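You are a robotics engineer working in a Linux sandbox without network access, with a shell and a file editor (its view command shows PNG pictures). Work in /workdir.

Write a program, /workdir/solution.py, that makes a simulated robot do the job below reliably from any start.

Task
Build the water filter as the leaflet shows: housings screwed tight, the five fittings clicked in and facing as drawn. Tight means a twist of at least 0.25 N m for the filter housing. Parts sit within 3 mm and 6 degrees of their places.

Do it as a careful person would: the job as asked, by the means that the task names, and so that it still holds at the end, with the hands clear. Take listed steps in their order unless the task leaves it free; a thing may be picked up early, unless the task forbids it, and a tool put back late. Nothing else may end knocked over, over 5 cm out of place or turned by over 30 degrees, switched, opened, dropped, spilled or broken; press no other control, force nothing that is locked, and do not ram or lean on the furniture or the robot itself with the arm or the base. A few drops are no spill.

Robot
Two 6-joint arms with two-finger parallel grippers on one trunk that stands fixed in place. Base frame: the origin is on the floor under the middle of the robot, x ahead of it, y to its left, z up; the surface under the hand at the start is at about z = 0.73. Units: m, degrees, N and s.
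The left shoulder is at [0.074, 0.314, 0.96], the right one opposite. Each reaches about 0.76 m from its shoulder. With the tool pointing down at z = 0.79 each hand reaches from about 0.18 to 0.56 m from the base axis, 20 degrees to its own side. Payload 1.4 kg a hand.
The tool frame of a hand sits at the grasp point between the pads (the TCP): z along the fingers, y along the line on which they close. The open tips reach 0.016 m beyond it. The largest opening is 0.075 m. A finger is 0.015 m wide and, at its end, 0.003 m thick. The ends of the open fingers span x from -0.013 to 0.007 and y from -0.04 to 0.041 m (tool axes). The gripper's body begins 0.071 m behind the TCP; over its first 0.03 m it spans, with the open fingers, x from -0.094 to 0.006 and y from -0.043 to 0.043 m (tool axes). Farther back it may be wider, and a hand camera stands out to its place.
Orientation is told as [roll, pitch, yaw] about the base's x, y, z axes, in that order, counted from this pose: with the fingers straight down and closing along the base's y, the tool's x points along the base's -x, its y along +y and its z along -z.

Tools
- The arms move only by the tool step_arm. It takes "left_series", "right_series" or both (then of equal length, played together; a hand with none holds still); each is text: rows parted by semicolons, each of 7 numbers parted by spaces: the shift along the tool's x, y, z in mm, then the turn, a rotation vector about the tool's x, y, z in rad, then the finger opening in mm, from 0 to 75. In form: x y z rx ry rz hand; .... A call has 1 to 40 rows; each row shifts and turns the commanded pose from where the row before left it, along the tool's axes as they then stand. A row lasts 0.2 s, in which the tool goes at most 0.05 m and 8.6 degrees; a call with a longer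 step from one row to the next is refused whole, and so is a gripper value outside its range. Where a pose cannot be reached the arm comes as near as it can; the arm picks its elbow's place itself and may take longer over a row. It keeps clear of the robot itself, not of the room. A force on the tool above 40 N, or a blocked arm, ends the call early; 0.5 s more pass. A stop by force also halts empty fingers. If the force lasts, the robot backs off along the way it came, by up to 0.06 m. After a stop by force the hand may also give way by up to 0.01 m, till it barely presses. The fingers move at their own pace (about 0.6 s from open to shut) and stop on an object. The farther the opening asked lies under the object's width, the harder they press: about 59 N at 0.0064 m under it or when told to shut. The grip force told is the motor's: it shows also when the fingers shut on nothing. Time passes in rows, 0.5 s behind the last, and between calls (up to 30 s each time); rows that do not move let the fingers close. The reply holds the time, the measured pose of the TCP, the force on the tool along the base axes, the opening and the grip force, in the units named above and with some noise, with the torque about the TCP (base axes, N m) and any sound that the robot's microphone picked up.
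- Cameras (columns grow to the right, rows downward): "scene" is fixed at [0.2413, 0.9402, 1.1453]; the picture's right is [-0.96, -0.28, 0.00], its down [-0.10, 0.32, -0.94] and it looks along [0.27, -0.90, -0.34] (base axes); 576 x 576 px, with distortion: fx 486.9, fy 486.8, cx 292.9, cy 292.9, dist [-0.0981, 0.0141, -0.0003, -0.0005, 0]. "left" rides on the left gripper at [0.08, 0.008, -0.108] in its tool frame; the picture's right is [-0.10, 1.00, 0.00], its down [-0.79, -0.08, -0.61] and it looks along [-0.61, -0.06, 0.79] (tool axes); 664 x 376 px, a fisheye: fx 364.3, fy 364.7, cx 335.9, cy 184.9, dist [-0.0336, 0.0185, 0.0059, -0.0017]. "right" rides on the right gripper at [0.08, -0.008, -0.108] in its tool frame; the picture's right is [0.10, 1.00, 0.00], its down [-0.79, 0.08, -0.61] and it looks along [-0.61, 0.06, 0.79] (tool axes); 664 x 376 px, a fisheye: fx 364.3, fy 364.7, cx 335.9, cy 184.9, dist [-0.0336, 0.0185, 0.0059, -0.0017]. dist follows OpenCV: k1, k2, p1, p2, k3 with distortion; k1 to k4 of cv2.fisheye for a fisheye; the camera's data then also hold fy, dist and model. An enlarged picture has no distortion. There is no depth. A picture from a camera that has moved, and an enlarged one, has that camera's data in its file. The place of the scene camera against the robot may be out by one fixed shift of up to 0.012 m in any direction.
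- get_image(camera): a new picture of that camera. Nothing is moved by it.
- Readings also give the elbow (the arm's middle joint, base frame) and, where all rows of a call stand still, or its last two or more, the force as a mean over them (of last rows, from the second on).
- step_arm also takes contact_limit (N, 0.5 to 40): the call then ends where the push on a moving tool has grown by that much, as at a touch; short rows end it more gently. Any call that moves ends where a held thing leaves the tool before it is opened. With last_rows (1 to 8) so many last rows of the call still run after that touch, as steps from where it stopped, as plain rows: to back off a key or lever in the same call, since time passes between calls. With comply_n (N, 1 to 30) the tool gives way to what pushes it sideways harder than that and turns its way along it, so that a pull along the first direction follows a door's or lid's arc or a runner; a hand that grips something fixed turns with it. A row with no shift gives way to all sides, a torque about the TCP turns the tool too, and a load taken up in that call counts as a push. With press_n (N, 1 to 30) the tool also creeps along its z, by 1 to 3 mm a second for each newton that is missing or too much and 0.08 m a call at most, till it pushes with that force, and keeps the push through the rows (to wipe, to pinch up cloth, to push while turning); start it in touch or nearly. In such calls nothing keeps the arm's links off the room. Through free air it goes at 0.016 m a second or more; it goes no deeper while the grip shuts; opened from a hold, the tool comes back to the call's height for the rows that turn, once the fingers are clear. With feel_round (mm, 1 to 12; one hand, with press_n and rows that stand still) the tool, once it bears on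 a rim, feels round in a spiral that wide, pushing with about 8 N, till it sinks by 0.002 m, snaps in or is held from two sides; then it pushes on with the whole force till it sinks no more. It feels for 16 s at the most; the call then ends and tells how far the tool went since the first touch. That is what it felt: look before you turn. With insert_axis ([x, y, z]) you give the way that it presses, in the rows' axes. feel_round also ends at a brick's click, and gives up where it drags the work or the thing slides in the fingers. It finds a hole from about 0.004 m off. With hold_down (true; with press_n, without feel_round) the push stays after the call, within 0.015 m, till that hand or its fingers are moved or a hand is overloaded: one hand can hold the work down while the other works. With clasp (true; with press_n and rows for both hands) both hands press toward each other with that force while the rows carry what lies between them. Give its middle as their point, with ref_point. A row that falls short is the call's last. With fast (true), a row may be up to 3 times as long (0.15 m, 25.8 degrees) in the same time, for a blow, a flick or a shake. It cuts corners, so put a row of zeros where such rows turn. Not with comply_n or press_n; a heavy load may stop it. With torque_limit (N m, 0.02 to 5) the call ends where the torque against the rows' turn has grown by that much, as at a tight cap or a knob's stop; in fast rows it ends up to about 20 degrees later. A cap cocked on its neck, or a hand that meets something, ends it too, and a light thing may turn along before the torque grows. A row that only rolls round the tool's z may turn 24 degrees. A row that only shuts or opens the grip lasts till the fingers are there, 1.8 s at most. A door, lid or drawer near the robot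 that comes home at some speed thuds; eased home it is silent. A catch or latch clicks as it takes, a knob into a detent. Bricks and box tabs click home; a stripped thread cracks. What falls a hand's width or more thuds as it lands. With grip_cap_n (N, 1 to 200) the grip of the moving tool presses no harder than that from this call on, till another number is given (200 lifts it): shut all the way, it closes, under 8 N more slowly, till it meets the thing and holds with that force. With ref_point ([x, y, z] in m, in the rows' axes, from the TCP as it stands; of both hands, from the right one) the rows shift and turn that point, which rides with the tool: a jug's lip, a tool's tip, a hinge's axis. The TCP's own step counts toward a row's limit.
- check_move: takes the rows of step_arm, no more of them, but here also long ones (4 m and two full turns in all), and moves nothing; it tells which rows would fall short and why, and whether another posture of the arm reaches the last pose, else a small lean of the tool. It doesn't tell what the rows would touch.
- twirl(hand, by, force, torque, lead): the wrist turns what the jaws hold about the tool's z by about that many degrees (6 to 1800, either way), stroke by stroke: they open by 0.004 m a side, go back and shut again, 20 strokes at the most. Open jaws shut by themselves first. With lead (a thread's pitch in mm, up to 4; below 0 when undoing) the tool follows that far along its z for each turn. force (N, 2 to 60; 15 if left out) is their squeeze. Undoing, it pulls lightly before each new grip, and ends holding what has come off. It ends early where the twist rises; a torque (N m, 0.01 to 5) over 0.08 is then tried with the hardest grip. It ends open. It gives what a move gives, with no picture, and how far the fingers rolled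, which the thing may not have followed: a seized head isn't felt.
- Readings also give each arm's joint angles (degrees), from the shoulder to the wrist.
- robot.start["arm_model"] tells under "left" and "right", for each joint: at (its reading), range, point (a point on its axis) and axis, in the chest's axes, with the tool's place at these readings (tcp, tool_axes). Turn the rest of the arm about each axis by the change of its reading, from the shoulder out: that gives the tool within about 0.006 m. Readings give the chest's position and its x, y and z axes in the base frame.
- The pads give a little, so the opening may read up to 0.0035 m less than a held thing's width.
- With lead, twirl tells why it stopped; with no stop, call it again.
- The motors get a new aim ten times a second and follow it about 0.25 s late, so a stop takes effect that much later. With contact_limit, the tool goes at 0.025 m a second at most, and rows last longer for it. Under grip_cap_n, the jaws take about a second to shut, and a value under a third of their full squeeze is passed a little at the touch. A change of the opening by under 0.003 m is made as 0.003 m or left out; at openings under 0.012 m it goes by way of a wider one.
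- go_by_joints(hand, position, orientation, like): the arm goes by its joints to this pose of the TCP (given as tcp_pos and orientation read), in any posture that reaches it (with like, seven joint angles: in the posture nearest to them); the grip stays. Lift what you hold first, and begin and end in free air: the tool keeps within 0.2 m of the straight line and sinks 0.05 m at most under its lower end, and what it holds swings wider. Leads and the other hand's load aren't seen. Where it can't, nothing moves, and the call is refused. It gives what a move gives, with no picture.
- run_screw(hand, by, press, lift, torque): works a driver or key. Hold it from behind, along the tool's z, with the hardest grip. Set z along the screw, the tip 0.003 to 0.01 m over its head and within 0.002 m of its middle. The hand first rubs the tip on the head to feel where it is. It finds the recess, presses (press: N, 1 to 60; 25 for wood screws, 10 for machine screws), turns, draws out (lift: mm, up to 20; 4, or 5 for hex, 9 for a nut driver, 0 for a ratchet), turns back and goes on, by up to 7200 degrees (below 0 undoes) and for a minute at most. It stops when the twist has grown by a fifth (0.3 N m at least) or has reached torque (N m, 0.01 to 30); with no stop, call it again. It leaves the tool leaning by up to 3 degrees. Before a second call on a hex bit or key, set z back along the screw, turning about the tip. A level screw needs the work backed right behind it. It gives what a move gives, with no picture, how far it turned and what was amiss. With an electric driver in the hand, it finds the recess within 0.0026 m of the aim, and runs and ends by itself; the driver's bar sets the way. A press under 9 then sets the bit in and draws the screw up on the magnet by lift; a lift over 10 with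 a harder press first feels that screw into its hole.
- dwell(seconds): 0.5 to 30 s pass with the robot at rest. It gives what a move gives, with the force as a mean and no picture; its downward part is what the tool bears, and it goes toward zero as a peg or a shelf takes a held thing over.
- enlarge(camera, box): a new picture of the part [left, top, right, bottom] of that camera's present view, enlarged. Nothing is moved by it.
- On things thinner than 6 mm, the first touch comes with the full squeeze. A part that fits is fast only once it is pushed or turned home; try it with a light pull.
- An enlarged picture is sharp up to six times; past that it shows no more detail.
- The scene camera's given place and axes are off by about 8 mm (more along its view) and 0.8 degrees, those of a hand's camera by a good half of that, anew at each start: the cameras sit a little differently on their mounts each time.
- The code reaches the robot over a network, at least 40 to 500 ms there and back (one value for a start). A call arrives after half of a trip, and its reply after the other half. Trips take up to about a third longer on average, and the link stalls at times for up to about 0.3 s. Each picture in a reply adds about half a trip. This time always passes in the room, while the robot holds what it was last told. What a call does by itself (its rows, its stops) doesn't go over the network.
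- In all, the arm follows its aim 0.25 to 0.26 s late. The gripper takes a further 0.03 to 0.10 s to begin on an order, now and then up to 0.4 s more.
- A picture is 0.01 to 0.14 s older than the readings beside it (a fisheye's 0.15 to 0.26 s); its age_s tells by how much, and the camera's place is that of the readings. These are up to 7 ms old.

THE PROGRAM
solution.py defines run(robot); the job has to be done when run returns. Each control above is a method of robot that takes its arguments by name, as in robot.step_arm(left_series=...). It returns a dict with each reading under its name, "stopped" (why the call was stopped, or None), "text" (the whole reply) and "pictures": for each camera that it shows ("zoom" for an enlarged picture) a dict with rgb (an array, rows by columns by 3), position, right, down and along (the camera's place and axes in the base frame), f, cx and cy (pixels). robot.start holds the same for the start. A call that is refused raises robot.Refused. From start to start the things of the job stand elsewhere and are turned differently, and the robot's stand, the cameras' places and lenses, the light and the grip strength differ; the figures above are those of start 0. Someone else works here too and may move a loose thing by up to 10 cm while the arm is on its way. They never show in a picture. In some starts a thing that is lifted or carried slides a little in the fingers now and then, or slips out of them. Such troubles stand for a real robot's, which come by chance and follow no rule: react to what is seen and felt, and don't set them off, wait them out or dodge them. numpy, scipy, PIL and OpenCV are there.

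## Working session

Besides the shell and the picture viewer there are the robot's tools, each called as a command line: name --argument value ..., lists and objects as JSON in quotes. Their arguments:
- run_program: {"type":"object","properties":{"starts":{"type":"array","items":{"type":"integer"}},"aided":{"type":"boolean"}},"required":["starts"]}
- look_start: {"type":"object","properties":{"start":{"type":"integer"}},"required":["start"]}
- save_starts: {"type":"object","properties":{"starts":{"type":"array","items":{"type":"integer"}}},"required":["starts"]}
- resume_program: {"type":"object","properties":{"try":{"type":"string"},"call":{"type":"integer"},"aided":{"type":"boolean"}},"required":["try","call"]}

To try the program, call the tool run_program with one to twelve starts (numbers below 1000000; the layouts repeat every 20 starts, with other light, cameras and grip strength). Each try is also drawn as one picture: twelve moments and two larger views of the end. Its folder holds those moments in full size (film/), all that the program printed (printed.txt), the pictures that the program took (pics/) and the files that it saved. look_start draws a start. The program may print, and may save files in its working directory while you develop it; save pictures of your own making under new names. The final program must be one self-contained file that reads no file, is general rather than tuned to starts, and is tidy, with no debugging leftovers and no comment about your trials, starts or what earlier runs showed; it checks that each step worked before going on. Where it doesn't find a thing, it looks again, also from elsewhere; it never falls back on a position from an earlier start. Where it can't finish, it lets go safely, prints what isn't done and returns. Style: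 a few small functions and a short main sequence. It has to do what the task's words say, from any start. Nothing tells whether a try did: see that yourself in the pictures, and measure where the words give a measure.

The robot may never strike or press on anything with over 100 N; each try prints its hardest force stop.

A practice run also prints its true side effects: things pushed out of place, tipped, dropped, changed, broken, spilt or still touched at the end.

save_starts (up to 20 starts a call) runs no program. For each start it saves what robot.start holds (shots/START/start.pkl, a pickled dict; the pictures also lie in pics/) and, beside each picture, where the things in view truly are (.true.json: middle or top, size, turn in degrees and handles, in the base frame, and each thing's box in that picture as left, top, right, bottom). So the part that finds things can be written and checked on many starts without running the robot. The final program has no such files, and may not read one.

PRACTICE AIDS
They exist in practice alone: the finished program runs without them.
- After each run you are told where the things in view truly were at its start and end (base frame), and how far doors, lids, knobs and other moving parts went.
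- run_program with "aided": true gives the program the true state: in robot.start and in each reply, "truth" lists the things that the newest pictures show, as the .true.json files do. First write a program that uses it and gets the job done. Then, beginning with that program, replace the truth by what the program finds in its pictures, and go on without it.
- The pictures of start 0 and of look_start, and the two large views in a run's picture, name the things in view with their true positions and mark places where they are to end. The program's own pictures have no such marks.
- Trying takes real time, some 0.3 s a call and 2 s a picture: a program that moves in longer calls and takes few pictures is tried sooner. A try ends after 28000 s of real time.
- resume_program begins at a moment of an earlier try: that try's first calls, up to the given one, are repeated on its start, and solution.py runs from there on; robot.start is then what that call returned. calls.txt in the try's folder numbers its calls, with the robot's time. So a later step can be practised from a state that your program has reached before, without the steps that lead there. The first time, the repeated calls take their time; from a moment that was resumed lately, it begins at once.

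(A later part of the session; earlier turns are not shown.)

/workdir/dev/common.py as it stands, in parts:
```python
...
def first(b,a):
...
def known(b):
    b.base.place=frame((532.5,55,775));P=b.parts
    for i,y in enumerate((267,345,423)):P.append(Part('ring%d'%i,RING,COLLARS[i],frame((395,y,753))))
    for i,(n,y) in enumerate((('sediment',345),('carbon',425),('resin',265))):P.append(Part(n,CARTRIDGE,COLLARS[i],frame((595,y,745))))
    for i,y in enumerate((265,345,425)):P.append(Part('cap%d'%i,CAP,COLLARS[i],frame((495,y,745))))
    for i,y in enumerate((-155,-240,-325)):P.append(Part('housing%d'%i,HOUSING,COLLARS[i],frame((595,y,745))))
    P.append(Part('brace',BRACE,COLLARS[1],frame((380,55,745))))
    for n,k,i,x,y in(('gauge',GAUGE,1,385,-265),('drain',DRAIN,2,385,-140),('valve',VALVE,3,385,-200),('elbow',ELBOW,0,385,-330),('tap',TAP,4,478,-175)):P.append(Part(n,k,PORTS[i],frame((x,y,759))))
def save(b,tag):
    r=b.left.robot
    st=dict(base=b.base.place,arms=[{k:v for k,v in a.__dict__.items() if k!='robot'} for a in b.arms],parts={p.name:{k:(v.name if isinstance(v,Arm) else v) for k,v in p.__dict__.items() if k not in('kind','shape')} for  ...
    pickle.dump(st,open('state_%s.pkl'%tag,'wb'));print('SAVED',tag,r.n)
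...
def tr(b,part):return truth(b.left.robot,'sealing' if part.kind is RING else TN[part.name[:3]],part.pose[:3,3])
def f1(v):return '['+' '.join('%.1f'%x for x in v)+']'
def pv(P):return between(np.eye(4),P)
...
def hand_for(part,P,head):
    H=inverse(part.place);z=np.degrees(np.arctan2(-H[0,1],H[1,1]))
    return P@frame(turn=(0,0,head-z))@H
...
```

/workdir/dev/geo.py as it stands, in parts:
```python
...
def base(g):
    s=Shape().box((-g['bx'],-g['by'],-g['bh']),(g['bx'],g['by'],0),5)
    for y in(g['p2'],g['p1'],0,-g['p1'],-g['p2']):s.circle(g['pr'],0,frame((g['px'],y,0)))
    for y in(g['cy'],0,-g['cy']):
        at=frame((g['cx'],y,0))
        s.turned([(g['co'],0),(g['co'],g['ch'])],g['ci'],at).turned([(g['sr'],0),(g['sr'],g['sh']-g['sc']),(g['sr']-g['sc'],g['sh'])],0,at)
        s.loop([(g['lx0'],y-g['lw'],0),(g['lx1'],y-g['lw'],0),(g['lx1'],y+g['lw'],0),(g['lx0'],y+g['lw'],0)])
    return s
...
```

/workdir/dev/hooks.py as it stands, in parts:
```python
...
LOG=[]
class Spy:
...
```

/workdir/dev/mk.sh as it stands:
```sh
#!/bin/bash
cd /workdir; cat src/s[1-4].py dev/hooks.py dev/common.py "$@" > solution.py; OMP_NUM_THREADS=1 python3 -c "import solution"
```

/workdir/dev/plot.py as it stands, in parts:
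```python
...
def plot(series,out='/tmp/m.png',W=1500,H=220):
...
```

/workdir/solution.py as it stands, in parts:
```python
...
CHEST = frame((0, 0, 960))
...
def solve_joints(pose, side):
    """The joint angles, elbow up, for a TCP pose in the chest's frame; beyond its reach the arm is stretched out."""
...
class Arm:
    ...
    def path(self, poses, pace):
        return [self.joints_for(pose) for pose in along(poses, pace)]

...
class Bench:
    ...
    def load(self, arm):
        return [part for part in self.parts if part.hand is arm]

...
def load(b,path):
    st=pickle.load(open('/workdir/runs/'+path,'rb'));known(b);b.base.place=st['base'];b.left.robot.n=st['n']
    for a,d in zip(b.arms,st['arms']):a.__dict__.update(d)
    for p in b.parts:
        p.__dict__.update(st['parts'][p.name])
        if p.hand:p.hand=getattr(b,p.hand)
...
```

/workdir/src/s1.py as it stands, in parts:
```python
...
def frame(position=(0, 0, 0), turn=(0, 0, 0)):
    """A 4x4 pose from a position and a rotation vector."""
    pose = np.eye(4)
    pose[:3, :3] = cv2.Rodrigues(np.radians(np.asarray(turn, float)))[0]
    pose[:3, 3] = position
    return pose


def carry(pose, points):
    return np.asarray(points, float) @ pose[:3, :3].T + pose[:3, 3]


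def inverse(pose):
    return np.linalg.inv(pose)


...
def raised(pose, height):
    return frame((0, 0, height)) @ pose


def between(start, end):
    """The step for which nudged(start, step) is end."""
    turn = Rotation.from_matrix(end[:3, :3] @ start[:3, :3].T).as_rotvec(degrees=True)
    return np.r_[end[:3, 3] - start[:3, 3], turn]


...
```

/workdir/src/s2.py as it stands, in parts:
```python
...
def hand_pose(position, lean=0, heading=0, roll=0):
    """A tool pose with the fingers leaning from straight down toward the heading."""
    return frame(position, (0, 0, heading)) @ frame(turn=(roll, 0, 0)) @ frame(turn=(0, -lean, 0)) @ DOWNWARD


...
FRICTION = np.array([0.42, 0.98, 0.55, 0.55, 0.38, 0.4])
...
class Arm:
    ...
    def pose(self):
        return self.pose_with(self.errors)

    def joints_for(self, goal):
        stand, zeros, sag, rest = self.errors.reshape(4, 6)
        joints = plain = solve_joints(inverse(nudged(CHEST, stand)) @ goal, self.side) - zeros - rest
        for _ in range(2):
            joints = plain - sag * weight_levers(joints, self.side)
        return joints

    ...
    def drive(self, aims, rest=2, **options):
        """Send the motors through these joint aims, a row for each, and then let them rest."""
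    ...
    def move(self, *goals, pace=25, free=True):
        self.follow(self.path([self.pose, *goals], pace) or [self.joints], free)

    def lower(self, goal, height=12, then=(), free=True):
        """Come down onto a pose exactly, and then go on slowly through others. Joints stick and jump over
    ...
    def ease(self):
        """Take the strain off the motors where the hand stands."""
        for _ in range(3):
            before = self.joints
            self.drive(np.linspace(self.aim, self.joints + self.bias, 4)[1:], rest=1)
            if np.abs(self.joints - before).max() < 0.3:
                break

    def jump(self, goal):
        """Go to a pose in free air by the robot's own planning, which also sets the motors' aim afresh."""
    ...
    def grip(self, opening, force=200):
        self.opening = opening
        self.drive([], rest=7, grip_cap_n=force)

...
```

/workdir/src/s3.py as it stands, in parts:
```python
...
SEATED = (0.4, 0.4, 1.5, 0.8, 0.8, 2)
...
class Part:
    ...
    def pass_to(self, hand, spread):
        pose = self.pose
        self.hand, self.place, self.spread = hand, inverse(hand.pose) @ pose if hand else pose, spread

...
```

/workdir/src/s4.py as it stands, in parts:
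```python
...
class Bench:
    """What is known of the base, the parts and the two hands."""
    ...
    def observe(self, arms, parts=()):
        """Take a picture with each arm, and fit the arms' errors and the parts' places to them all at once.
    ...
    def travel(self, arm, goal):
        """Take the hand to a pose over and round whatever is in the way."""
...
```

run_program --starts '[4,7,1]' --aided true

```text
start 4: the program ran to its end; ended at 127 s after 59 calls; force stops 0; side effects: none; picture: runs/019_start4/film.png
truly, at the start (base frame, m): sealing ring middle [0.395, 0.267, 0.755], turned -90.0 degrees; sediment cartridge middle [0.595, 0.345, 0.796], turned -90.0 degrees; centring cap middle [0.495, 0.265, 0.752], turned -90.0 degrees; sealing ring middle [0.395, 0.345, 0.755], turned -90.0 degrees; carbon cartridge middle [0.595, 0.425, 0.796], turned -90.0 degrees; centring cap middle [0.495, 0.345, 0.752], turned -90.0 degrees; sealing ring middle [0.395, 0.423, 0.755], turned -90.0 degrees; resin cartridge middle [0.595, 0.265, 0.796], turned -90.0 degrees; centring cap middle [0.495, 0.425, 0.752], turned -90.0 degrees; top brace middle [0.38, 0.055, 0.751], turned -90.0 degrees; filter housing middle [0.595, -0.155, 0.811], turned -90.0 degrees; filter housing middle [0.595, -0.24, 0.811], turned -90.0 degrees; filter housing middle [0.595, -0.325, 0.811], turned -90.0 degrees; inlet elbow middle [0.385, -0.32, 0.77], turned -90.0 degrees; pressure gauge middle [0.385, -0.265, 0.766], turned -90.0 degrees; drain stopper middle [0.385, -0.14, 0.763], turned -90.0 degrees
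truly, at the end (base frame, m): sealing ring middle [0.567, 0.141, 0.777], turned -115.0 degrees; sediment cartridge middle [0.595, 0.345, 0.796], turned -90.0 degrees; centring cap middle [0.495, 0.265, 0.752], turned -90.0 degrees; sealing ring middle [0.568, 0.052, 0.788], turned -125.0 degrees; carbon cartridge middle [0.595, 0.425, 0.796], turned -90.0 degrees; centring cap middle [0.495, 0.345, 0.752], turned -90.0 degrees; sealing ring middle [0.574, -0.027, 0.788], turned -121.0 degrees; resin cartridge middle [0.595, 0.265, 0.796], turned -90.0 degrees; centring cap middle [0.495, 0.425, 0.752], turned -90.0 degrees; top brace middle [0.38, 0.055, 0.751], turned -90.0 degrees; filter housing middle [0.595, -0.155, 0.811], turned -90.0 degrees; filter housing middle [0.595, -0.24, 0.811], turned -90.0 degrees; filter housing middle [0.595, -0.325, 0.811], turned -90.0 degrees; inlet elbow middle [0.385, -0.32, 0.77], turned -90.0 degrees; pressure gauge middle [0.385, -0.265, 0.766], turned -90.0 degrees; drain stopper middle [0.385, -0.14, 0.763], turned -90.0 degrees
mount 1.00 [-2.4   3.8  -0.71  0.11 -0.01 -0.18]
first 0.86
ring0 (4.8999999999999995, '[-2.0 -0.3 -1.3]') 0.85 tip [-1.1 26.0 -0.6] [-1.4 -0.4 -0.6]
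  hook [1.2 -1.1 16.9 16.6 -0.2 -1.2] level [0.9 0.2 14.4 2.4 -0.3 -1.2] 0.78
  placed base 0.89 [-0.1 0.8 -0.4] | ring0 0.51 d[-0.3 -0.4 -0.2] at[566.7 139.6 774.8 -0.2 -0.5 0.0] T567,140,784/-116.0/13 w15.9
ring1 (4.8999999999999995, '[-1.2 -1.1 -2.0]') 0.82 tip [0.3 25.6 -2.6] [-1.1 1.0 -0.6]
  hook [1.8 -2.6 17.2 16.8 -0.5 -1.8] level [0.9 -2.7 15.5 1.9 -0.3 -1.9] 0.76
  placed base 0.85 [1.2 0.2 0.6] | ring1 0.61 d[-0.3 -0.4 2.8] at[566.7 54.6 777.8 -0.1 -0.1 -0.0] T568,52,788/-125.0/21 w16.1
ring2 (3.9, '[0.5 -0.5 -0.1]') 0.86 tip [2.1 25.5 -0.2] [-0.1 -0.8 1.1]
  hook [1.8 -1.1 19.8 17.0 -0.8 -0.3] level [2.0 6.4 15.8 2.3 -0.8 -0.1] 0.60
  placed base 0.78 [0.5 1.6 -0.4] | ring2 0.27 d[1.0 0.7 1.2] at[568.0 -29.3 776.2 -0.6 0.6 -0.0] T574,-27,788/-121.0/21 w15.9
SAVED rings 59

start 7: the program ran to its end; ended at 128 s after 60 calls; force stops 0; side effects: none; picture: runs/019_start7/film.png
truly, at the start (base frame, m): sealing ring middle [0.395, 0.267, 0.755], turned -90.0 degrees; sediment cartridge middle [0.595, 0.345, 0.796], turned -90.0 degrees; centring cap middle [0.495, 0.265, 0.752], turned -90.0 degrees; sealing ring middle [0.395, 0.345, 0.755], turned -90.0 degrees; carbon cartridge middle [0.595, 0.425, 0.796], turned -90.0 degrees; centring cap middle [0.495, 0.345, 0.752], turned -90.0 degrees; sealing ring middle [0.395, 0.423, 0.755], turned -90.0 degrees; resin cartridge middle [0.595, 0.265, 0.796], turned -90.0 degrees; centring cap middle [0.495, 0.425, 0.752], turned -90.0 degrees; top brace middle [0.38, 0.055, 0.751], turned -90.0 degrees; filter housing middle [0.595, -0.155, 0.811], turned -90.0 degrees; filter housing middle [0.595, -0.24, 0.811], turned -90.0 degrees; filter housing middle [0.595, -0.325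, 0.811], turned -90.0 degrees; inlet elbow middle [0.385, -0.32, 0.77], turned -90.0 degrees; pressure gauge middle [0.385, -0.265, 0.766], turned -90.0 degrees; drain stopper middle [0.385, -0.14, 0.763], turned -90.0 degrees
truly, at the end (base frame, m): sealing ring middle [0.57, 0.136, 0.788], turned -114.0 degrees; sediment cartridge middle [0.595, 0.345, 0.796], turned -90.0 degrees; centring cap middle [0.495, 0.265, 0.752], turned -90.0 degrees; sealing ring middle [0.57, 0.052, 0.788], turned -119.0 degrees; carbon cartridge middle [0.595, 0.425, 0.796], turned -90.0 degrees; centring cap middle [0.495, 0.345, 0.752], turned -90.0 degrees; sealing ring middle [0.568, -0.032, 0.787], turned -125.0 degrees; resin cartridge middle [0.595, 0.265, 0.796], turned -90.0 degrees; centring cap middle [0.495, 0.425, 0.752], turned -90.0 degrees; top brace middle [0.38, 0.055, 0.751], turned -90.0 degrees; filter housing middle [0.595, -0.155, 0.811], turned -90.0 degrees; filter housing middle [0.595, -0.24, 0.811], turned -90.0 degrees; filter housing middle [0.595, -0.325, 0.811], turned -90.0 degrees; inlet elbow middle [0.385, -0.32, 0.77], turned -90.0 degrees; pressure gauge middle [0.385, -0.265, 0.766], turned -90.0 degrees; drain stopper middle [0.385, -0.14, 0.763], turned -90.0 degrees
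mount 1.00 [ 4.66  3.92 -6.91 -0.16  0.09 -0.05]
first 0.84
ring0 (5.1000000000000005, '[-1.3 0.9 -1.9]') 0.84 tip [-0.4 26.0 -1.7] [-1.3 1.0 1.6]
  hook [2.0 -3.4 17.1 15.7 -0.3 1.0] level [2.6 -2.8 15.8 0.8 -0.8 1.5] 0.78
  placed base 0.89 [0.7 1.1 0.6] | ring0 0.71 d[-0.1 -0.3 2.4] at[566.9 139.7 777.4 0.4 0.1 -0.0] T570,136,788/-114.0/21 w16.0
ring1 (4.4, '[-0.4 -1.6 -0.3]') 0.75 tip [0.4 25.4 -0.9] [-0.2 -0.8 -1.3]
  hook [2.2 -4.0 17.1 15.8 -0.1 -2.0] level [1.9 -0.6 13.4 -1.7 -3.3 -2.1] 0.65
  placed base 0.88 [-0.6 -0.6 0.4] | ring1 0.54 d[0.3 -0.1 2.2] at[567.3 54.9 777.2 0.0 0.3 -0.0] T570,52,788/-119.0/21 w16.3
ring2 (3.7, '[-0.1 1.3 -0.3]') 0.82 tip [2.7 25.8 0.8] [-0.1 -0.0 2.1]
  hook [1.5 -3.5 17.0 17.2 -1.0 1.2] level [0.9 -0.9 14.0 1.1 0.2 2.1] 0.70
  placed base 0.75 [0.9 1.9 -0.1] | ring2 0.70 d[0.1 0.3 -1.7] at[567.1 -29.7 773.3 0.2 -0.1 -0.0] T568,-32,787/-125.0/19 w16.0
SAVED rings 60

start 1: the program ran to its end; ended at 142 s after 59 calls; force stops 0; side effects: none; picture: runs/019_start1/film.png
truly, at the start (base frame, m): sealing ring middle [0.395, 0.267, 0.755], turned -90.0 degrees; sediment cartridge middle [0.595, 0.345, 0.796], turned -90.0 degrees; centring cap middle [0.495, 0.265, 0.752], turned -90.0 degrees; sealing ring middle [0.395, 0.345, 0.755], turned -90.0 degrees; carbon cartridge middle [0.595, 0.425, 0.796], turned -90.0 degrees; centring cap middle [0.495, 0.345, 0.752], turned -90.0 degrees; sealing ring middle [0.395, 0.423, 0.755], turned -90.0 degrees; resin cartridge middle [0.595, 0.265, 0.796], turned -90.0 degrees; centring cap middle [0.495, 0.425, 0.752], turned -90.0 degrees; top brace middle [0.38, 0.055, 0.751], turned -90.0 degrees; filter housing middle [0.595, -0.155, 0.811],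 turned -90.0 degrees; filter housing middle [0.595, -0.24, 0.811], turned -90.0 degrees; filter housing middle [0.595, -0.325, 0.811], turned -90.0 degrees; inlet elbow middle [0.385, -0.32, 0.77], turned -90.0 degrees; pressure gauge middle [0.385, -0.265, 0.766], turned -90.0 degrees; drain stopper middle [0.385, -0.14, 0.763], turned -90.0 degrees
truly, at the end (base frame, m): sealing ring middle [0.567, 0.141, 0.777], turned -114.0 degrees; sediment cartridge middle [0.595, 0.345, 0.796], turned -90.0 degrees; centring cap middle [0.495, 0.265, 0.752], turned -90.0 degrees; sealing ring middle [0.57, 0.052, 0.788], turned -125.0 degrees; carbon cartridge middle [0.595, 0.425, 0.796], turned -90.0 degrees; centring cap middle [0.495, 0.345, 0.752], turned -90.0 degrees; sealing ring middle [0.567, -0.03, 0.777], turned -123.0 degrees; resin cartridge middle [0.595, 0.265, 0.796], turned -90.0 degrees; centring cap middle [0.495, 0.425, 0.752], turned -90.0 degrees; top brace middle [0.38, 0.055, 0.751], turned -90.0 degrees; filter housing middle [0.595, -0.155, 0.811], turned -90.0 degrees; filter housing middle [0.595, -0.24, 0.811], turned -90.0 degrees; filter housing middle [0.595, -0.325, 0.811], turned -90.0 degrees; inlet elbow middle [0.385, -0.32, 0.77], turned -90.0 degrees; pressure gauge middle [0.385, -0.265, 0.766], turned -90.0 degrees; drain stopper middle [0.385, -0.14, 0.763], turned -90.0 degrees
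mount 0.94 [ 0.57  1.2   2.72 -0.57  0.09  0.26]
first 0.87
ring0 (4.6, '[-1.5 1.4 -1.4]') 0.82 tip [0.4 26.7 -0.8] [-1.8 -0.1 0.3]
  hook [0.8 -0.2 14.9 16.7 -0.5 0.1] level [-0.5 1.0 12.8 4.6 -0.5 -0.3] 0.75
  placed base 0.90 [0.4 1.7 -0.4] | ring0 0.58 d[-0.2 0.7 -3.2] at[566.8 140.7 771.8 -0.6 -0.5 0.0] T567,141,777/-114.0/0 w15.7
ring1 (5.3, '[-3.3 -2.1 -2.9]') 0.61 tip [-1.7 24.6 -4.0] [1.7 -1.3 -3.5]
  hook [2.8 -3.1 17.0 15.8 0.2 -4.8] level [2.8 -2.1 14.9 2.5 -0.4 -4.9] 0.70
  placed base 0.84 [0.5 1.5 -0.2] | ring1 0.46 d[0.2 -0.1 2.8] at[567.2 54.9 777.8 0.2 0.4 -0.0] T570,52,788/-125.0/21 w16.1
ring2 (3.8, '[1.5 0.9 0.6]') 0.80 tip [4.5 26.1 1.2] [0.1 -0.3 0.5]
  hook [0.8 -1.9 16.2 16.7 -0.3 -0.0] level [-0.4 0.5 13.0 2.6 0.3 0.1] 0.59
  placed base 0.87 [0.5 0.4 0.2] | ring2 0.66 d[-0.1 0.5 -3.2] at[566.9 -29.5 771.8 -0.7 -0.3 0.0] T567,-30,777/-123.0/0 w15.7
SAVED rings 59
```

```bash
cd /workdir && cat > dev/e9.py <<'E'
def settle(a,goal,height,tol=.8):
    for k in range(3):
        a.lower(goal,height if k==0 else 12);e=between(goal,a.pose)[:3]
        if np.abs(e).max()<tol:break
    return k,f1(e)
def pickring(b,a,part,lean,p):
    def gp():return frame(part.pose[:3,3])@hand_pose((-5,26,17.5-p),lean,0,0)
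    a.opening=18
    b.travel(a,frame((-20,0,50))@gp());b.observe([a],[part])
    e=settle(a,gp(),40)
    a.grip(0,20);a.drive([],3)
    part.pass_to(a,(2,.7,2,3,3,3))
    a.move(raised(a.pose,35),pace=8);b.observe([a],[part]);print(part.name,e,'%.2f'%part.share,'tip',f1(carry(inverse(part.place),(3.8,0,18.2))),f1(pv(part.pose)[3:]))
def place_ring(b,a,part,head,order):
    S=b.base.pose@part.socket@frame(turn=(0,0,head));m=13.5
    at=lambda x,y,z,t:hand_for(part,S@frame((x,y-22.85,z),(t,0,0))@frame((0,23.7,0)),0)
    now=lambda:f1(pv(inverse(S)@part.pose)[:4])
    for v in order:
        b.travel(a,at(0,-7,m+18,18)) if v==order[0] else a.move(at(0,-3,m+8,12),at(0,-7,m+18,18),pace=6)
        b.observe([a],[part]);a.grip(0,3 if v&1 else 20)
        a.lower(at(0,-7,m-5,18),22);b.observe([a],[part]);h=now()
        xs=[3,-3,2,-2,1,0] if v&2 else [0]*6
        a.move(*[at(x,y,m-5,18) for x,y in zip(xs,(-2,2,6,9,9,9))],pace=4,free=False);b.observe([a],[part]);h2=now()
        p=-carry(inverse(part.place),(3.8,0,18.2))[2]
        a.move(at(0,9,m-.5+p-47.4*np.sin(np.radians(8)),9),pace=3,free=False);b.observe([a],[part]);print('  v',v,h,'hook',h2,'level',now(),'%.2f p%.1f'%(part.share,p))
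        a.ease()
    part.pass_to(None,SEATED);a.grip(16)
    a.move(raised(a.pose,45),pace=8);part.place=b.base.pose@part.socket;b.observe([a],[part]);print('  ->',tr(b,part))
def run(robot):
    robot=Spy(robot)
    try:
        b=Bench(robot);known(b);a=b.left;first(b,a)
        for g in(hand_pose((440,50,880),10,20),hand_pose((480,55,870),35,-35)):b.travel(a,g);b.observe([a])
        for part,lean,head,o in zip(b.parts[:3],[28,30,36],[-18,-25,-32],((0,1,3,2),(2,0,3,1),(1,2,0,3))):
            pickring(b,a,part,lean,0)
            place_ring(b,a,part,head,o)
        save(b,'rings')
    except Exception:traceback.print_exc()
    pickle.dump(LOG,open('log.pkl','wb'))
E
dev/mk.sh dev/e9.py
```

```text
(no output)
```

run_program --starts '[7,1]' --aided true

```text
start 7: the program ran to its end; ended at 318 s after 167 calls; force stops 0; side effects: none; picture: runs/020_start7/film.png
truly, at the start (base frame, m): sealing ring middle [0.395, 0.267, 0.755], turned -90.0 degrees; sediment cartridge middle [0.595, 0.345, 0.796], turned -90.0 degrees; centring cap middle [0.495, 0.265, 0.752], turned -90.0 degrees; sealing ring middle [0.395, 0.345, 0.755], turned -90.0 degrees; carbon cartridge middle [0.595, 0.425, 0.796], turned -90.0 degrees; centring cap middle [0.495, 0.345, 0.752], turned -90.0 degrees; sealing ring middle [0.395, 0.423, 0.755], turned -90.0 degrees; resin cartridge middle [0.595, 0.265, 0.796], turned -90.0 degrees; centring cap middle [0.495, 0.425, 0.752], turned -90.0 degrees; top brace middle [0.38, 0.055, 0.751], turned -90.0 degrees; filter housing middle [0.595, -0.155, 0.811], turned -90.0 degrees; filter housing middle [0.595, -0.24, 0.811], turned -90.0 degrees; filter housing middle [0.595, -0.325, 0.811], turned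 -90.0 degrees; inlet elbow middle [0.385, -0.32, 0.77], turned -90.0 degrees; pressure gauge middle [0.385, -0.265, 0.766], turned -90.0 degrees; drain stopper middle [0.385, -0.14, 0.763], turned -90.0 degrees
truly, at the end (base frame, m): sealing ring middle [0.567, 0.141, 0.777], turned -113.0 degrees; sediment cartridge middle [0.595, 0.345, 0.796], turned -90.0 degrees; centring cap middle [0.495, 0.265, 0.752], turned -90.0 degrees; sealing ring middle [0.569, 0.053, 0.787], turned -117.0 degrees; carbon cartridge middle [0.595, 0.425, 0.796], turned -90.0 degrees; centring cap middle [0.495, 0.345, 0.752], turned -90.0 degrees; sealing ring middle [0.568, -0.031, 0.786], turned -125.0 degrees; resin cartridge middle [0.595, 0.265, 0.796], turned -90.0 degrees; centring cap middle [0.495, 0.425, 0.752], turned -90.0 degrees; top brace middle [0.38, 0.055, 0.751], turned -90.0 degrees; filter housing middle [0.595, -0.155, 0.811], turned -90.0 degrees; filter housing middle [0.595, -0.24, 0.811], turned -90.0 degrees; filter housing middle [0.595, -0.325, 0.811], turned -90.0 degrees; inlet elbow middle [0.385, -0.32, 0.77], turned -90.0 degrees; pressure gauge middle [0.385, -0.265, 0.766], turned -90.0 degrees; drain stopper middle [0.385, -0.14, 0.763], turned -90.0 degrees
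mount 1.00 [ 4.68  3.91 -6.94 -0.17  0.09 -0.05]
first 0.83
ring0 (2, '[-1.7 -0.9 -0.1]') 0.78 tip [-0.1 26.4 -0.2] [-1.8 -1.0 1.4]
  v 0 [0.5 -6.0 15.7 18.4] hook [0.1 0.1 14.2 16.2] level [-0.5 0.8 12.2 8.3] 0.76 p0.8
  v 1 [0.5 -6.4 13.6 17.2] hook [-0.9 0.4 14.8 16.1] level [-1.1 1.0 12.3 9.2] 0.79 p1.1
  v 3 [0.5 -6.4 16.0 18.1] hook [-0.8 0.5 15.1 15.4] level [-1.0 1.0 12.5 8.6] 0.77 p1.1
  v 2 [-0.4 -7.7 13.5 17.5] hook [-0.4 0.4 15.1 15.3] level [-0.7 0.9 12.4 8.5] 0.77 p1.0
  -> T567,141,777/-113.0/0
ring1 (2, '[-2.4 1.7 0.4]') 0.84 tip [0.4 26.3 0.5] [-0.8 -0.9 1.8]
  v 2 [0.5 -9.4 11.1 13.0] hook [-1.0 0.4 12.8 16.2] level [-1.4 1.0 9.0 8.1] 0.58 p-2.4
  v 0 [0.6 -6.2 15.0 19.2] hook [1.0 -0.7 17.8 15.6] level [1.4 -0.8 14.3 6.1] 0.62 p-2.4
  v 3 [2.3 -8.0 18.7 18.9] hook [-1.1 0.5 12.7 16.2] level [-2.0 1.1 9.3 9.0] 0.60 p-2.6
  v 1 [0.7 -7.4 18.0 18.1] hook [1.9 -2.0 15.7 13.4] level [1.6 -2.5 10.8 3.8] 0.34 p-2.8
  -> T568,53,787/-117.0/20
ring2 (2, '[-1.0 0.0 -1.8]') 0.79 tip [2.1 25.7 -1.5] [0.3 -0.3 0.4]
  v 1 [-1.0 -8.4 17.0 19.3] hook [-0.0 -2.1 15.4 14.5] level [-0.9 0.1 12.7 8.7] 0.67 p2.2
  v 2 [-1.6 -6.4 14.0 19.0] hook [-0.0 -0.2 18.3 14.0] level [-0.4 -0.2 14.9 7.3] 0.59 p1.8
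  v 0 [0.2 -8.2 16.1 18.5] hook [-0.3 -2.3 14.2 15.7] level [-1.6 0.7 12.8 10.4] 0.56 p2.1
  v 3 [-1.7 -6.0 15.8 19.0] hook [-3.0 2.0 11.7 19.5] level [-2.6 1.2 14.6 6.7] 0.58 p4.1
  -> T568,-31,786/-125.0/18
SAVED rings 167

start 1: the program ran to its end; ended at 361 s after 168 calls; force stops 0; side effects: none; picture: runs/020_start1/film.png
truly, at the start (base frame, m): sealing ring middle [0.395, 0.267, 0.755], turned -90.0 degrees; sediment cartridge middle [0.595, 0.345, 0.796], turned -90.0 degrees; centring cap middle [0.495, 0.265, 0.752], turned -90.0 degrees; sealing ring middle [0.395, 0.345, 0.755], turned -90.0 degrees; carbon cartridge middle [0.595, 0.425, 0.796], turned -90.0 degrees; centring cap middle [0.495, 0.345, 0.752], turned -90.0 degrees; sealing ring middle [0.395, 0.423, 0.755], turned -90.0 degrees; resin cartridge middle [0.595, 0.265, 0.796], turned -90.0 degrees; centring cap middle [0.495, 0.425, 0.752], turned -90.0 degrees; top brace middle [0.38, 0.055, 0.751], turned -90.0 degrees; filter housing middle [0.595, -0.155, 0.811], turned -90.0 degrees; filter housing middle [0.595, -0.24, 0.811], turned -90.0 degrees; filter housing middle [0.595, -0.325, 0.811], turned -90.0 degrees; inlet elbow middle [0.385, -0.32, 0.77], turned -90.0 degrees; pressure gauge middle [0.385, -0.265, 0.766], turned -90.0 degrees; drain stopper middle [0.385, -0.14, 0.763], turned -90.0 degrees
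truly, at the end (base frame, m): sealing ring middle [0.567, 0.141, 0.777], turned -108.0 degrees; sediment cartridge middle [0.595, 0.345, 0.796], turned -90.0 degrees; centring cap middle [0.495, 0.265, 0.752], turned -90.0 degrees; sealing ring middle [0.567, 0.056, 0.777], turned -114.0 degrees; carbon cartridge middle [0.595, 0.425, 0.796], turned -90.0 degrees; centring cap middle [0.495, 0.345, 0.752], turned -90.0 degrees; sealing ring middle [0.567, -0.029, 0.777], turned -123.0 degrees; resin cartridge middle [0.595, 0.265, 0.796], turned -90.0 degrees; centring cap middle [0.495, 0.425, 0.752], turned -90.0 degrees; top brace middle [0.38, 0.055, 0.751], turned -90.0 degrees; filter housing middle [0.595, -0.155, 0.811], turned -90.0 degrees; filter housing middle [0.595, -0.24, 0.811], turned -90.0 degrees; filter housing middle [0.595, -0.325, 0.811], turned -90.0 degrees; inlet elbow middle [0.385, -0.32, 0.77], turned -90.0 degrees; pressure gauge middle [0.385, -0.265, 0.766], turned -90.0 degrees; drain stopper middle [0.385, -0.14, 0.763], turned -90.0 degrees
mount 0.92 [ 0.47  1.26  3.09 -0.54  0.08  0.29]
first 0.87
ring0 (2, '[0.2 -1.3 0.8]') 0.53 tip [1.2 25.2 -2.5] [3.6 0.5 -1.2]
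  v 0 [2.2 -8.4 13.9 17.3] hook [-1.0 0.0 13.2 17.1] level [-0.6 0.8 11.4 8.7] 0.70 p0.9
  v 1 [0.0 -7.2 18.0 17.8] hook [0.2 -0.1 14.3 14.8] level [-0.1 0.6 11.3 8.6] 0.76 p0.5
  v 3 [0.6 -7.7 14.9 17.9] hook [-0.4 0.1 12.3 16.0] level [-1.1 0.8 11.5 9.0] 0.68 p0.8
  v 2 [0.3 -5.8 16.5 17.8] hook [-0.3 0.0 14.3 16.0] level [-0.4 0.7 11.2 8.4] 0.78 p0.4
  -> T567,141,777/-108.0/0
ring1 (1, '[0.2 -0.4 -0.4]') 0.81 tip [1.1 26.1 -1.6] [0.1 -0.8 0.3]
  v 2 [0.7 -8.7 13.7 18.4] hook [0.0 0.0 13.5 16.1] level [-0.7 0.7 11.2 9.2] 0.67 p0.8
  v 0 [-1.1 -5.8 16.2 17.6] hook [0.1 -0.1 15.6 16.8] level [-0.2 0.6 11.7 8.4] 0.68 p0.8
  v 3 [-0.2 -6.5 14.7 18.2] hook [-0.8 1.0 13.3 10.0] level [-1.5 1.0 11.1 6.5] 0.51 p-1.0
  v 1 [1.1 -7.5 14.3 18.5] hook [-1.1 0.3 11.8 17.1] level [-1.7 1.0 9.7 9.3] 0.46 p-1.2
  -> T567,56,777/-114.0/0
ring2 (2, '[0.2 0.6 -0.3]') 0.72 tip [2.9 26.1 -0.8] [0.1 -0.2 0.9]
  v 1 [-2.2 -9.6 17.4 18.0] hook [-0.3 -0.1 17.3 15.9] level [-0.4 0.5 11.8 7.4] 0.62 p0.6
  v 2 [-1.6 -6.5 16.2 18.0] hook [1.0 -1.0 15.5 14.0] level [1.2 -1.0 14.1 6.1] 0.55 p0.1
  v 0 [-0.1 -7.1 16.0 18.4] hook [-0.1 -1.3 15.7 17.0] level [0.1 -0.2 12.6 5.6] 0.50 p0.9
  v 3 [1.1 -7.9 15.0 18.9] hook [-0.9 0.0 13.7 16.2] level [-0.9 0.6 11.6 9.7] 0.62 p0.6
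  -> T567,-29,777/-123.0/0
SAVED rings 168
```

```bash
cd /workdir
cat > dev/e10.py <<'E'
def run(robot):
    robot=Spy(robot)
    try:
        b=Bench(robot);known(b);a=b.left;rng=np.random.default_rng(0);R=[]
        G=hand_pose((555,70,900),30,-25);a.jump(G)
        for name,r,n,pause in(('cur',1,7,0),('a',1.5,3,0),('b',2,2,0),('c',1.5,1,2),('d',3,3,0),('e',1,1,2),('f',2,4,0),('g',1,2,2),('h',1.5,2,2),('i',2.5,1,0),('dith',0,0,0)):
            E=[]
            for t in range(12):
                g=frame(rng.uniform(-3,3,3))@G;q=a.joints_for(g);tv=q-a.joints_for(raised(g,12));w=np.where(np.abs(tv)>.3,np.sign(tv),1);tv=w*np.maximum(np.abs(tv),r)
                if name=='dith':aims=[q-tv]+[q+w*FRICTION*k*(-1)**i for i,k in enumerate(np.linspace(1.8,0,10))]
                else:aims=[q-tv-w*FRICTION]*(2+pause)+[q-tv*(1-k/n)+w*FRICTION for k in range(1,n+1)]
                a.drive(aims+[aims[-1]]*2+[q],rest=0);E.append(np.r_[a.joints-q,between(g,a.pose)[:3]])
            E=np.array(E);R.append((name,E));print('%4s'%name,r,n,pause,'sd',E.std(0),'mean',(E[:,:6]*w).mean(0))
        print(w,q-a.joints_for(raised(g,12)))
    except Exception:traceback.print_exc()
    pickle.dump(R,open('R.pkl','wb'))
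E
dev/mk.sh dev/e10.py
```

```text
(no output)
```

run_program --starts '[7,1]' --aided true

```text
start 7: the program ran to its end; ended at 344 s after 134 calls; force stops 0; side effects: none; picture: runs/021_start7/film.png
truly, at the start (base frame, m): sealing ring middle [0.395, 0.267, 0.755], turned -90.0 degrees; sediment cartridge middle [0.595, 0.345, 0.796], turned -90.0 degrees; centring cap middle [0.495, 0.265, 0.752], turned -90.0 degrees; sealing ring middle [0.395, 0.345, 0.755], turned -90.0 degrees; carbon cartridge middle [0.595, 0.425, 0.796], turned -90.0 degrees; centring cap middle [0.495, 0.345, 0.752], turned -90.0 degrees; sealing ring middle [0.395, 0.423, 0.755], turned -90.0 degrees; resin cartridge middle [0.595, 0.265, 0.796], turned -90.0 degrees; centring cap middle [0.495, 0.425, 0.752], turned -90.0 degrees; top brace middle [0.38, 0.055, 0.751], turned -90.0 degrees; filter housing middle [0.595, -0.155, 0.811], turned -90.0 degrees; filter housing middle [0.595, -0.24, 0.811], turned -90.0 degrees; filter housing middle [0.595, -0.325, 0.811], turned -90.0 degrees; inlet elbow middle [0.385, -0.32, 0.77], turned -90.0 degrees; pressure gauge middle [0.385, -0.265, 0.766], turned -90.0 degrees; drain stopper middle [0.385, -0.14, 0.763], turned -90.0 degrees
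truly, at the end (base frame, m): sealing ring middle [0.395, 0.267, 0.755], turned -90.0 degrees; sediment cartridge middle [0.595, 0.345, 0.796], turned -90.0 degrees; centring cap middle [0.495, 0.265, 0.752], turned -90.0 degrees; sealing ring middle [0.395, 0.345, 0.755], turned -90.0 degrees; carbon cartridge middle [0.595, 0.425, 0.796], turned -90.0 degrees; centring cap middle [0.495, 0.345, 0.752], turned -90.0 degrees; sealing ring middle [0.395, 0.423, 0.755], turned -90.0 degrees; resin cartridge middle [0.595, 0.265, 0.796], turned -90.0 degrees; centring cap middle [0.495, 0.425, 0.752], turned -90.0 degrees; top brace middle [0.38, 0.055, 0.751], turned -90.0 degrees; filter housing middle [0.595, -0.155, 0.811], turned -90.0 degrees; filter housing middle [0.595, -0.24, 0.811], turned -90.0 degrees; filter housing middle [0.595, -0.325, 0.811], turned -90.0 degrees; inlet elbow middle [0.385, -0.32, 0.77], turned -90.0 degrees; pressure gauge middle [0.385, -0.265, 0.766], turned -90.0 degrees; drain stopper middle [0.385, -0.14, 0.763], turned -90.0 degrees
 cur 1 7 0 sd [0.12 0.3  0.55 0.33 0.13 0.13 1.09 1.08 1.06] mean [-0.06  0.17  0.17  0.01 -0.12  0.06]
   a 1.5 3 0 sd [0.17 0.19 0.48 0.39 0.16 0.11 1.14 1.17 1.51] mean [ 0.06  0.24 -0.17 -0.23 -0.15 -0.02]
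   b 2 2 0 sd [0.2  0.28 0.54 0.32 0.13 0.15 1.45 1.8  1.8 ] mean [-0.14  0.18 -0.22 -0.39 -0.19 -0.08]
   c 1.5 1 2 sd [0.23 0.37 0.72 0.51 0.15 0.14 1.03 2.06 2.25] mean [ 0.03 -0.16  0.11 -0.29 -0.03  0.06]
   d 3 3 0 sd [0.25 0.24 0.5  0.35 0.13 0.15 1.13 2.21 1.58] mean [ 0.09  0.26 -0.08 -0.4  -0.12  0.11]
   e 1 1 2 sd [0.32 0.34 0.49 0.34 0.17 0.22 1.71 2.65 1.88] mean [-0.21 -0.08  0.23 -0.06 -0.08 -0.16]
   f 2 4 0 sd [0.18 0.25 0.45 0.38 0.15 0.14 0.94 1.36 1.51] mean [ 0.03  0.34 -0.27 -0.35 -0.02 -0.02]
   g 1 2 2 sd [0.24 0.29 0.48 0.39 0.12 0.15 1.28 1.95 1.65] mean [-0.08 -0.07  0.2  -0.07 -0.01 -0.04]
   h 1.5 2 2 sd [0.22 0.44 0.94 0.56 0.13 0.21 1.74 2.06 1.78] mean [-0.13  0.11 -0.14 -0.24 -0.15 -0.05]
   i 2.5 1 0 sd [0.18 0.41 0.78 0.53 0.11 0.16 1.69 1.32 1.95] mean [ 0.06 -0.11  0.23 -0.11 -0.18 -0.02]
dith 0 0 0 sd [0.13 0.29 0.59 0.27 0.09 0.14 1.42 1.13 2.64] mean [-0.11  0.33 -0.32 -0.27 -0.08 -0.09]
[ 1.  1.  1. -1.  1.  1.] [ 0.01  0.1   2.56 -2.65  0.    0.01]

start 1: the program ran to its end; ended at 378 s after 134 calls; force stops 0; side effects: none; picture: runs/021_start1/film.png
truly, at the start (base frame, m): sealing ring middle [0.395, 0.267, 0.755], turned -90.0 degrees; sediment cartridge middle [0.595, 0.345, 0.796], turned -90.0 degrees; centring cap middle [0.495, 0.265, 0.752], turned -90.0 degrees; sealing ring middle [0.395, 0.345, 0.755], turned -90.0 degrees; carbon cartridge middle [0.595, 0.425, 0.796], turned -90.0 degrees; centring cap middle [0.495, 0.345, 0.752], turned -90.0 degrees; sealing ring middle [0.395, 0.423, 0.755], turned -90.0 degrees; resin cartridge middle [0.595, 0.265, 0.796], turned -90.0 degrees; centring cap middle [0.495, 0.425, 0.752], turned -90.0 degrees; top brace middle [0.38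, 0.055, 0.751], turned -90.0 degrees; filter housing middle [0.595, -0.155, 0.811], turned -90.0 degrees; filter housing middle [0.595, -0.24, 0.811], turned -90.0 degrees; filter housing middle [0.595, -0.325, 0.811], turned -90.0 degrees; inlet elbow middle [0.385, -0.32, 0.77], turned -90.0 degrees; pressure gauge middle [0.385, -0.265, 0.766], turned -90.0 degrees; drain stopper middle [0.385, -0.14, 0.763], turned -90.0 degrees
truly, at the end (base frame, m): sealing ring middle [0.395, 0.267, 0.755], turned -90.0 degrees; sediment cartridge middle [0.595, 0.345, 0.796], turned -90.0 degrees; centring cap middle [0.495, 0.265, 0.752], turned -90.0 degrees; sealing ring middle [0.395, 0.345, 0.755], turned -90.0 degrees; carbon cartridge middle [0.595, 0.425, 0.796], turned -90.0 degrees; centring cap middle [0.495, 0.345, 0.752], turned -90.0 degrees; sealing ring middle [0.395, 0.423, 0.755], turned -90.0 degrees; resin cartridge middle [0.595, 0.265, 0.796], turned -90.0 degrees; centring cap middle [0.495, 0.425, 0.752], turned -90.0 degrees; top brace middle [0.38, 0.055, 0.751], turned -90.0 degrees; filter housing middle [0.595, -0.155, 0.811], turned -90.0 degrees; filter housing middle [0.595, -0.24, 0.811], turned -90.0 degrees; filter housing middle [0.595, -0.325, 0.811], turned -90.0 degrees; inlet elbow middle [0.385, -0.32, 0.77], turned -90.0 degrees; pressure gauge middle [0.385, -0.265, 0.766], turned -90.0 degrees; drain stopper middle [0.385, -0.14, 0.763], turned -90.0 degrees
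 cur 1 7 0 sd [0.15 0.16 0.25 0.17 0.13 0.09 0.84 1.18 1.36] mean [ 0.07  0.14  0.08 -0.17 -0.19 -0.02]
   a 1.5 3 0 sd [0.13 0.19 0.34 0.22 0.1  0.15 0.87 1.19 1.42] mean [ 0.03  0.16 -0.04 -0.21 -0.29 -0.05]
   b 2 2 0 sd [0.13 0.32 0.35 0.23 0.17 0.1  0.66 0.85 1.85] mean [ 0.01  0.09 -0.26 -0.41 -0.3  -0.02]
   c 1.5 1 2 sd [0.15 0.2  0.32 0.27 0.11 0.13 0.66 1.27 1.52] mean [ 0.06 -0.18  0.25 -0.16 -0.23 -0.05]
   d 3 3 0 sd [0.19 0.46 0.64 0.38 0.11 0.12 1.19 1.5  1.54] mean [ 0.15  0.31 -0.21 -0.34 -0.2  -0.08]
   e 1 1 2 sd [0.11 0.27 0.39 0.2  0.13 0.1  1.22 0.53 1.68] mean [ 0.14 -0.05 -0.07 -0.28 -0.03 -0.02]
   f 2 4 0 sd [0.14 0.16 0.23 0.23 0.14 0.06 0.83 0.9  0.74] mean [ 0.07  0.23 -0.07 -0.34 -0.14 -0.14]
   g 1 2 2 sd [0.19 0.29 0.26 0.22 0.15 0.1  0.94 1.51 2.  ] mean [ 0.05 -0.05  0.14 -0.15 -0.17 -0.06]
   h 1.5 2 2 sd [0.14 0.24 0.61 0.41 0.12 0.12 0.9  1.34 1.48] mean [ 0.16 -0.17  0.1  -0.16 -0.17 -0.05]
   i 2.5 1 0 sd [0.11 0.32 0.58 0.38 0.11 0.09 0.91 1.14 1.1 ] mean [ 0.07 -0.16  0.17 -0.07 -0.26 -0.11]
dith 0 0 0 sd [0.15 0.14 0.4  0.23 0.13 0.12 1.19 1.03 2.07] mean [ 0.02  0.26 -0.   -0.11 -0.06 -0.07]
[ 1.  1.  1. -1.  1.  1.] [ 0.01  0.1   2.56 -2.65  0.    0.01]
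```

```bash
cd /workdir && cat dev/plot.py && cat > /tmp/a.py <<'E'
import sys;sys.path.insert(0,'/workdir');sys.path.insert(0,'/workdir/dev')
from solution import *
from plot import plot
P=[]
for st in(7,1):
    R=pickle.load(open('/workdir/runs/021_start%d/R.pkl'%st,'rb'));E=np.vstack([e for n,e in R])
    rng=np.random.default_rng(0);G=hand_pose((555,70,900),30,-25);D=np.array([rng.uniform(-3,3,3) for _ in E]);Q=np.array([solve_joints(inverse(CHEST)@frame(d)@G,1) for d in D])
    print(np.corrcoef(E[:,:6].T).round(1))
    for j in(0,1,2,3):
        o=np.argsort(Q[:,j]);P.append(('s%d J%d vs n'%(st,j+1),[(np.arange(len(E)),E[:,j])]));P.append(('vs q',[(Q[o,j],E[o,j])]))
plot(P)
E
python3 /tmp/a.py
```

```text
import numpy as np,cv2
def plot(series,out='/tmp/m.png',W=1500,H=220):
    ims=[];cols=[(200,0,0),(0,0,200),(0,150,0),(200,0,200),(0,0,0)]
    for title,curves in series:
        im=np.full((H,W,3),255,np.uint8);xs=np.concatenate([c[0] for c in curves]);ys=np.concatenate([c[1] for c in curves])
        x0,x1,y0,y1=xs.min(),xs.max(),ys.min(),ys.max();y1+=1e-9
        st=min([s for s in(.02,.05,.1,.2,.5,1,2,5,10,20,50,100) if (y1-y0)/s<9] or [1000])
        Y=lambda y:int(H-10-(y-y0)/(y1-y0)*(H-20))
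        for y in np.arange(np.ceil(y0/st)*st,y1,st):cv2.line(im,(0,Y(y)),(W,Y(y)),(220,220,220));cv2.putText(im,'%.2g'%(round(y,5)),(0,Y(y)),0,.4,(0,0,0))
        for i,(x,y) in enumerate(curves):
            p=np.array([(int(40+(a-x0)/(x1-x0)*(W-50)),Y(b)) for a,b in zip(x,y)])
            cv2.polylines(im,[p],False,cols[i%5],1,cv2.LINE_AA)
            for u in p:cv2.circle(im,tuple(u.tolist()),2,cols[i%5],-1)
        cv2.putText(im,title,(60,15),0,.5,(0,0,0));cv2.line(im,(0,H-1),(W,H-1),(0,0,0));ims.append(im)
    cv2.imwrite(out,np.vstack(ims))
[[ 1.   0.1  0.  -0.   0.5  0.8]
 [ 0.1  1.  -0.8  0.5 -0.   0. ]
 [ 0.  -0.8  1.  -0.8  0.   0.1]
 [-0.   0.5 -0.8  1.  -0.1 -0. ]
 [ 0.5 -0.   0.  -0.1  1.   0.5]
 [ 0.8  0.   0.1 -0.   0.5  1. ]]
[[ 1.   0.  -0.   0.1  0.6  0.5]
 [ 0.   1.  -0.7  0.5  0.1 -0. ]
 [-0.  -0.7  1.  -0.8 -0.  -0.1]
 [ 0.1  0.5 -0.8  1.   0.1  0.1]
 [ 0.6  0.1 -0.   0.1  1.   0.3]
 [ 0.5 -0.  -0.1  0.1  0.3  1. ]]
```

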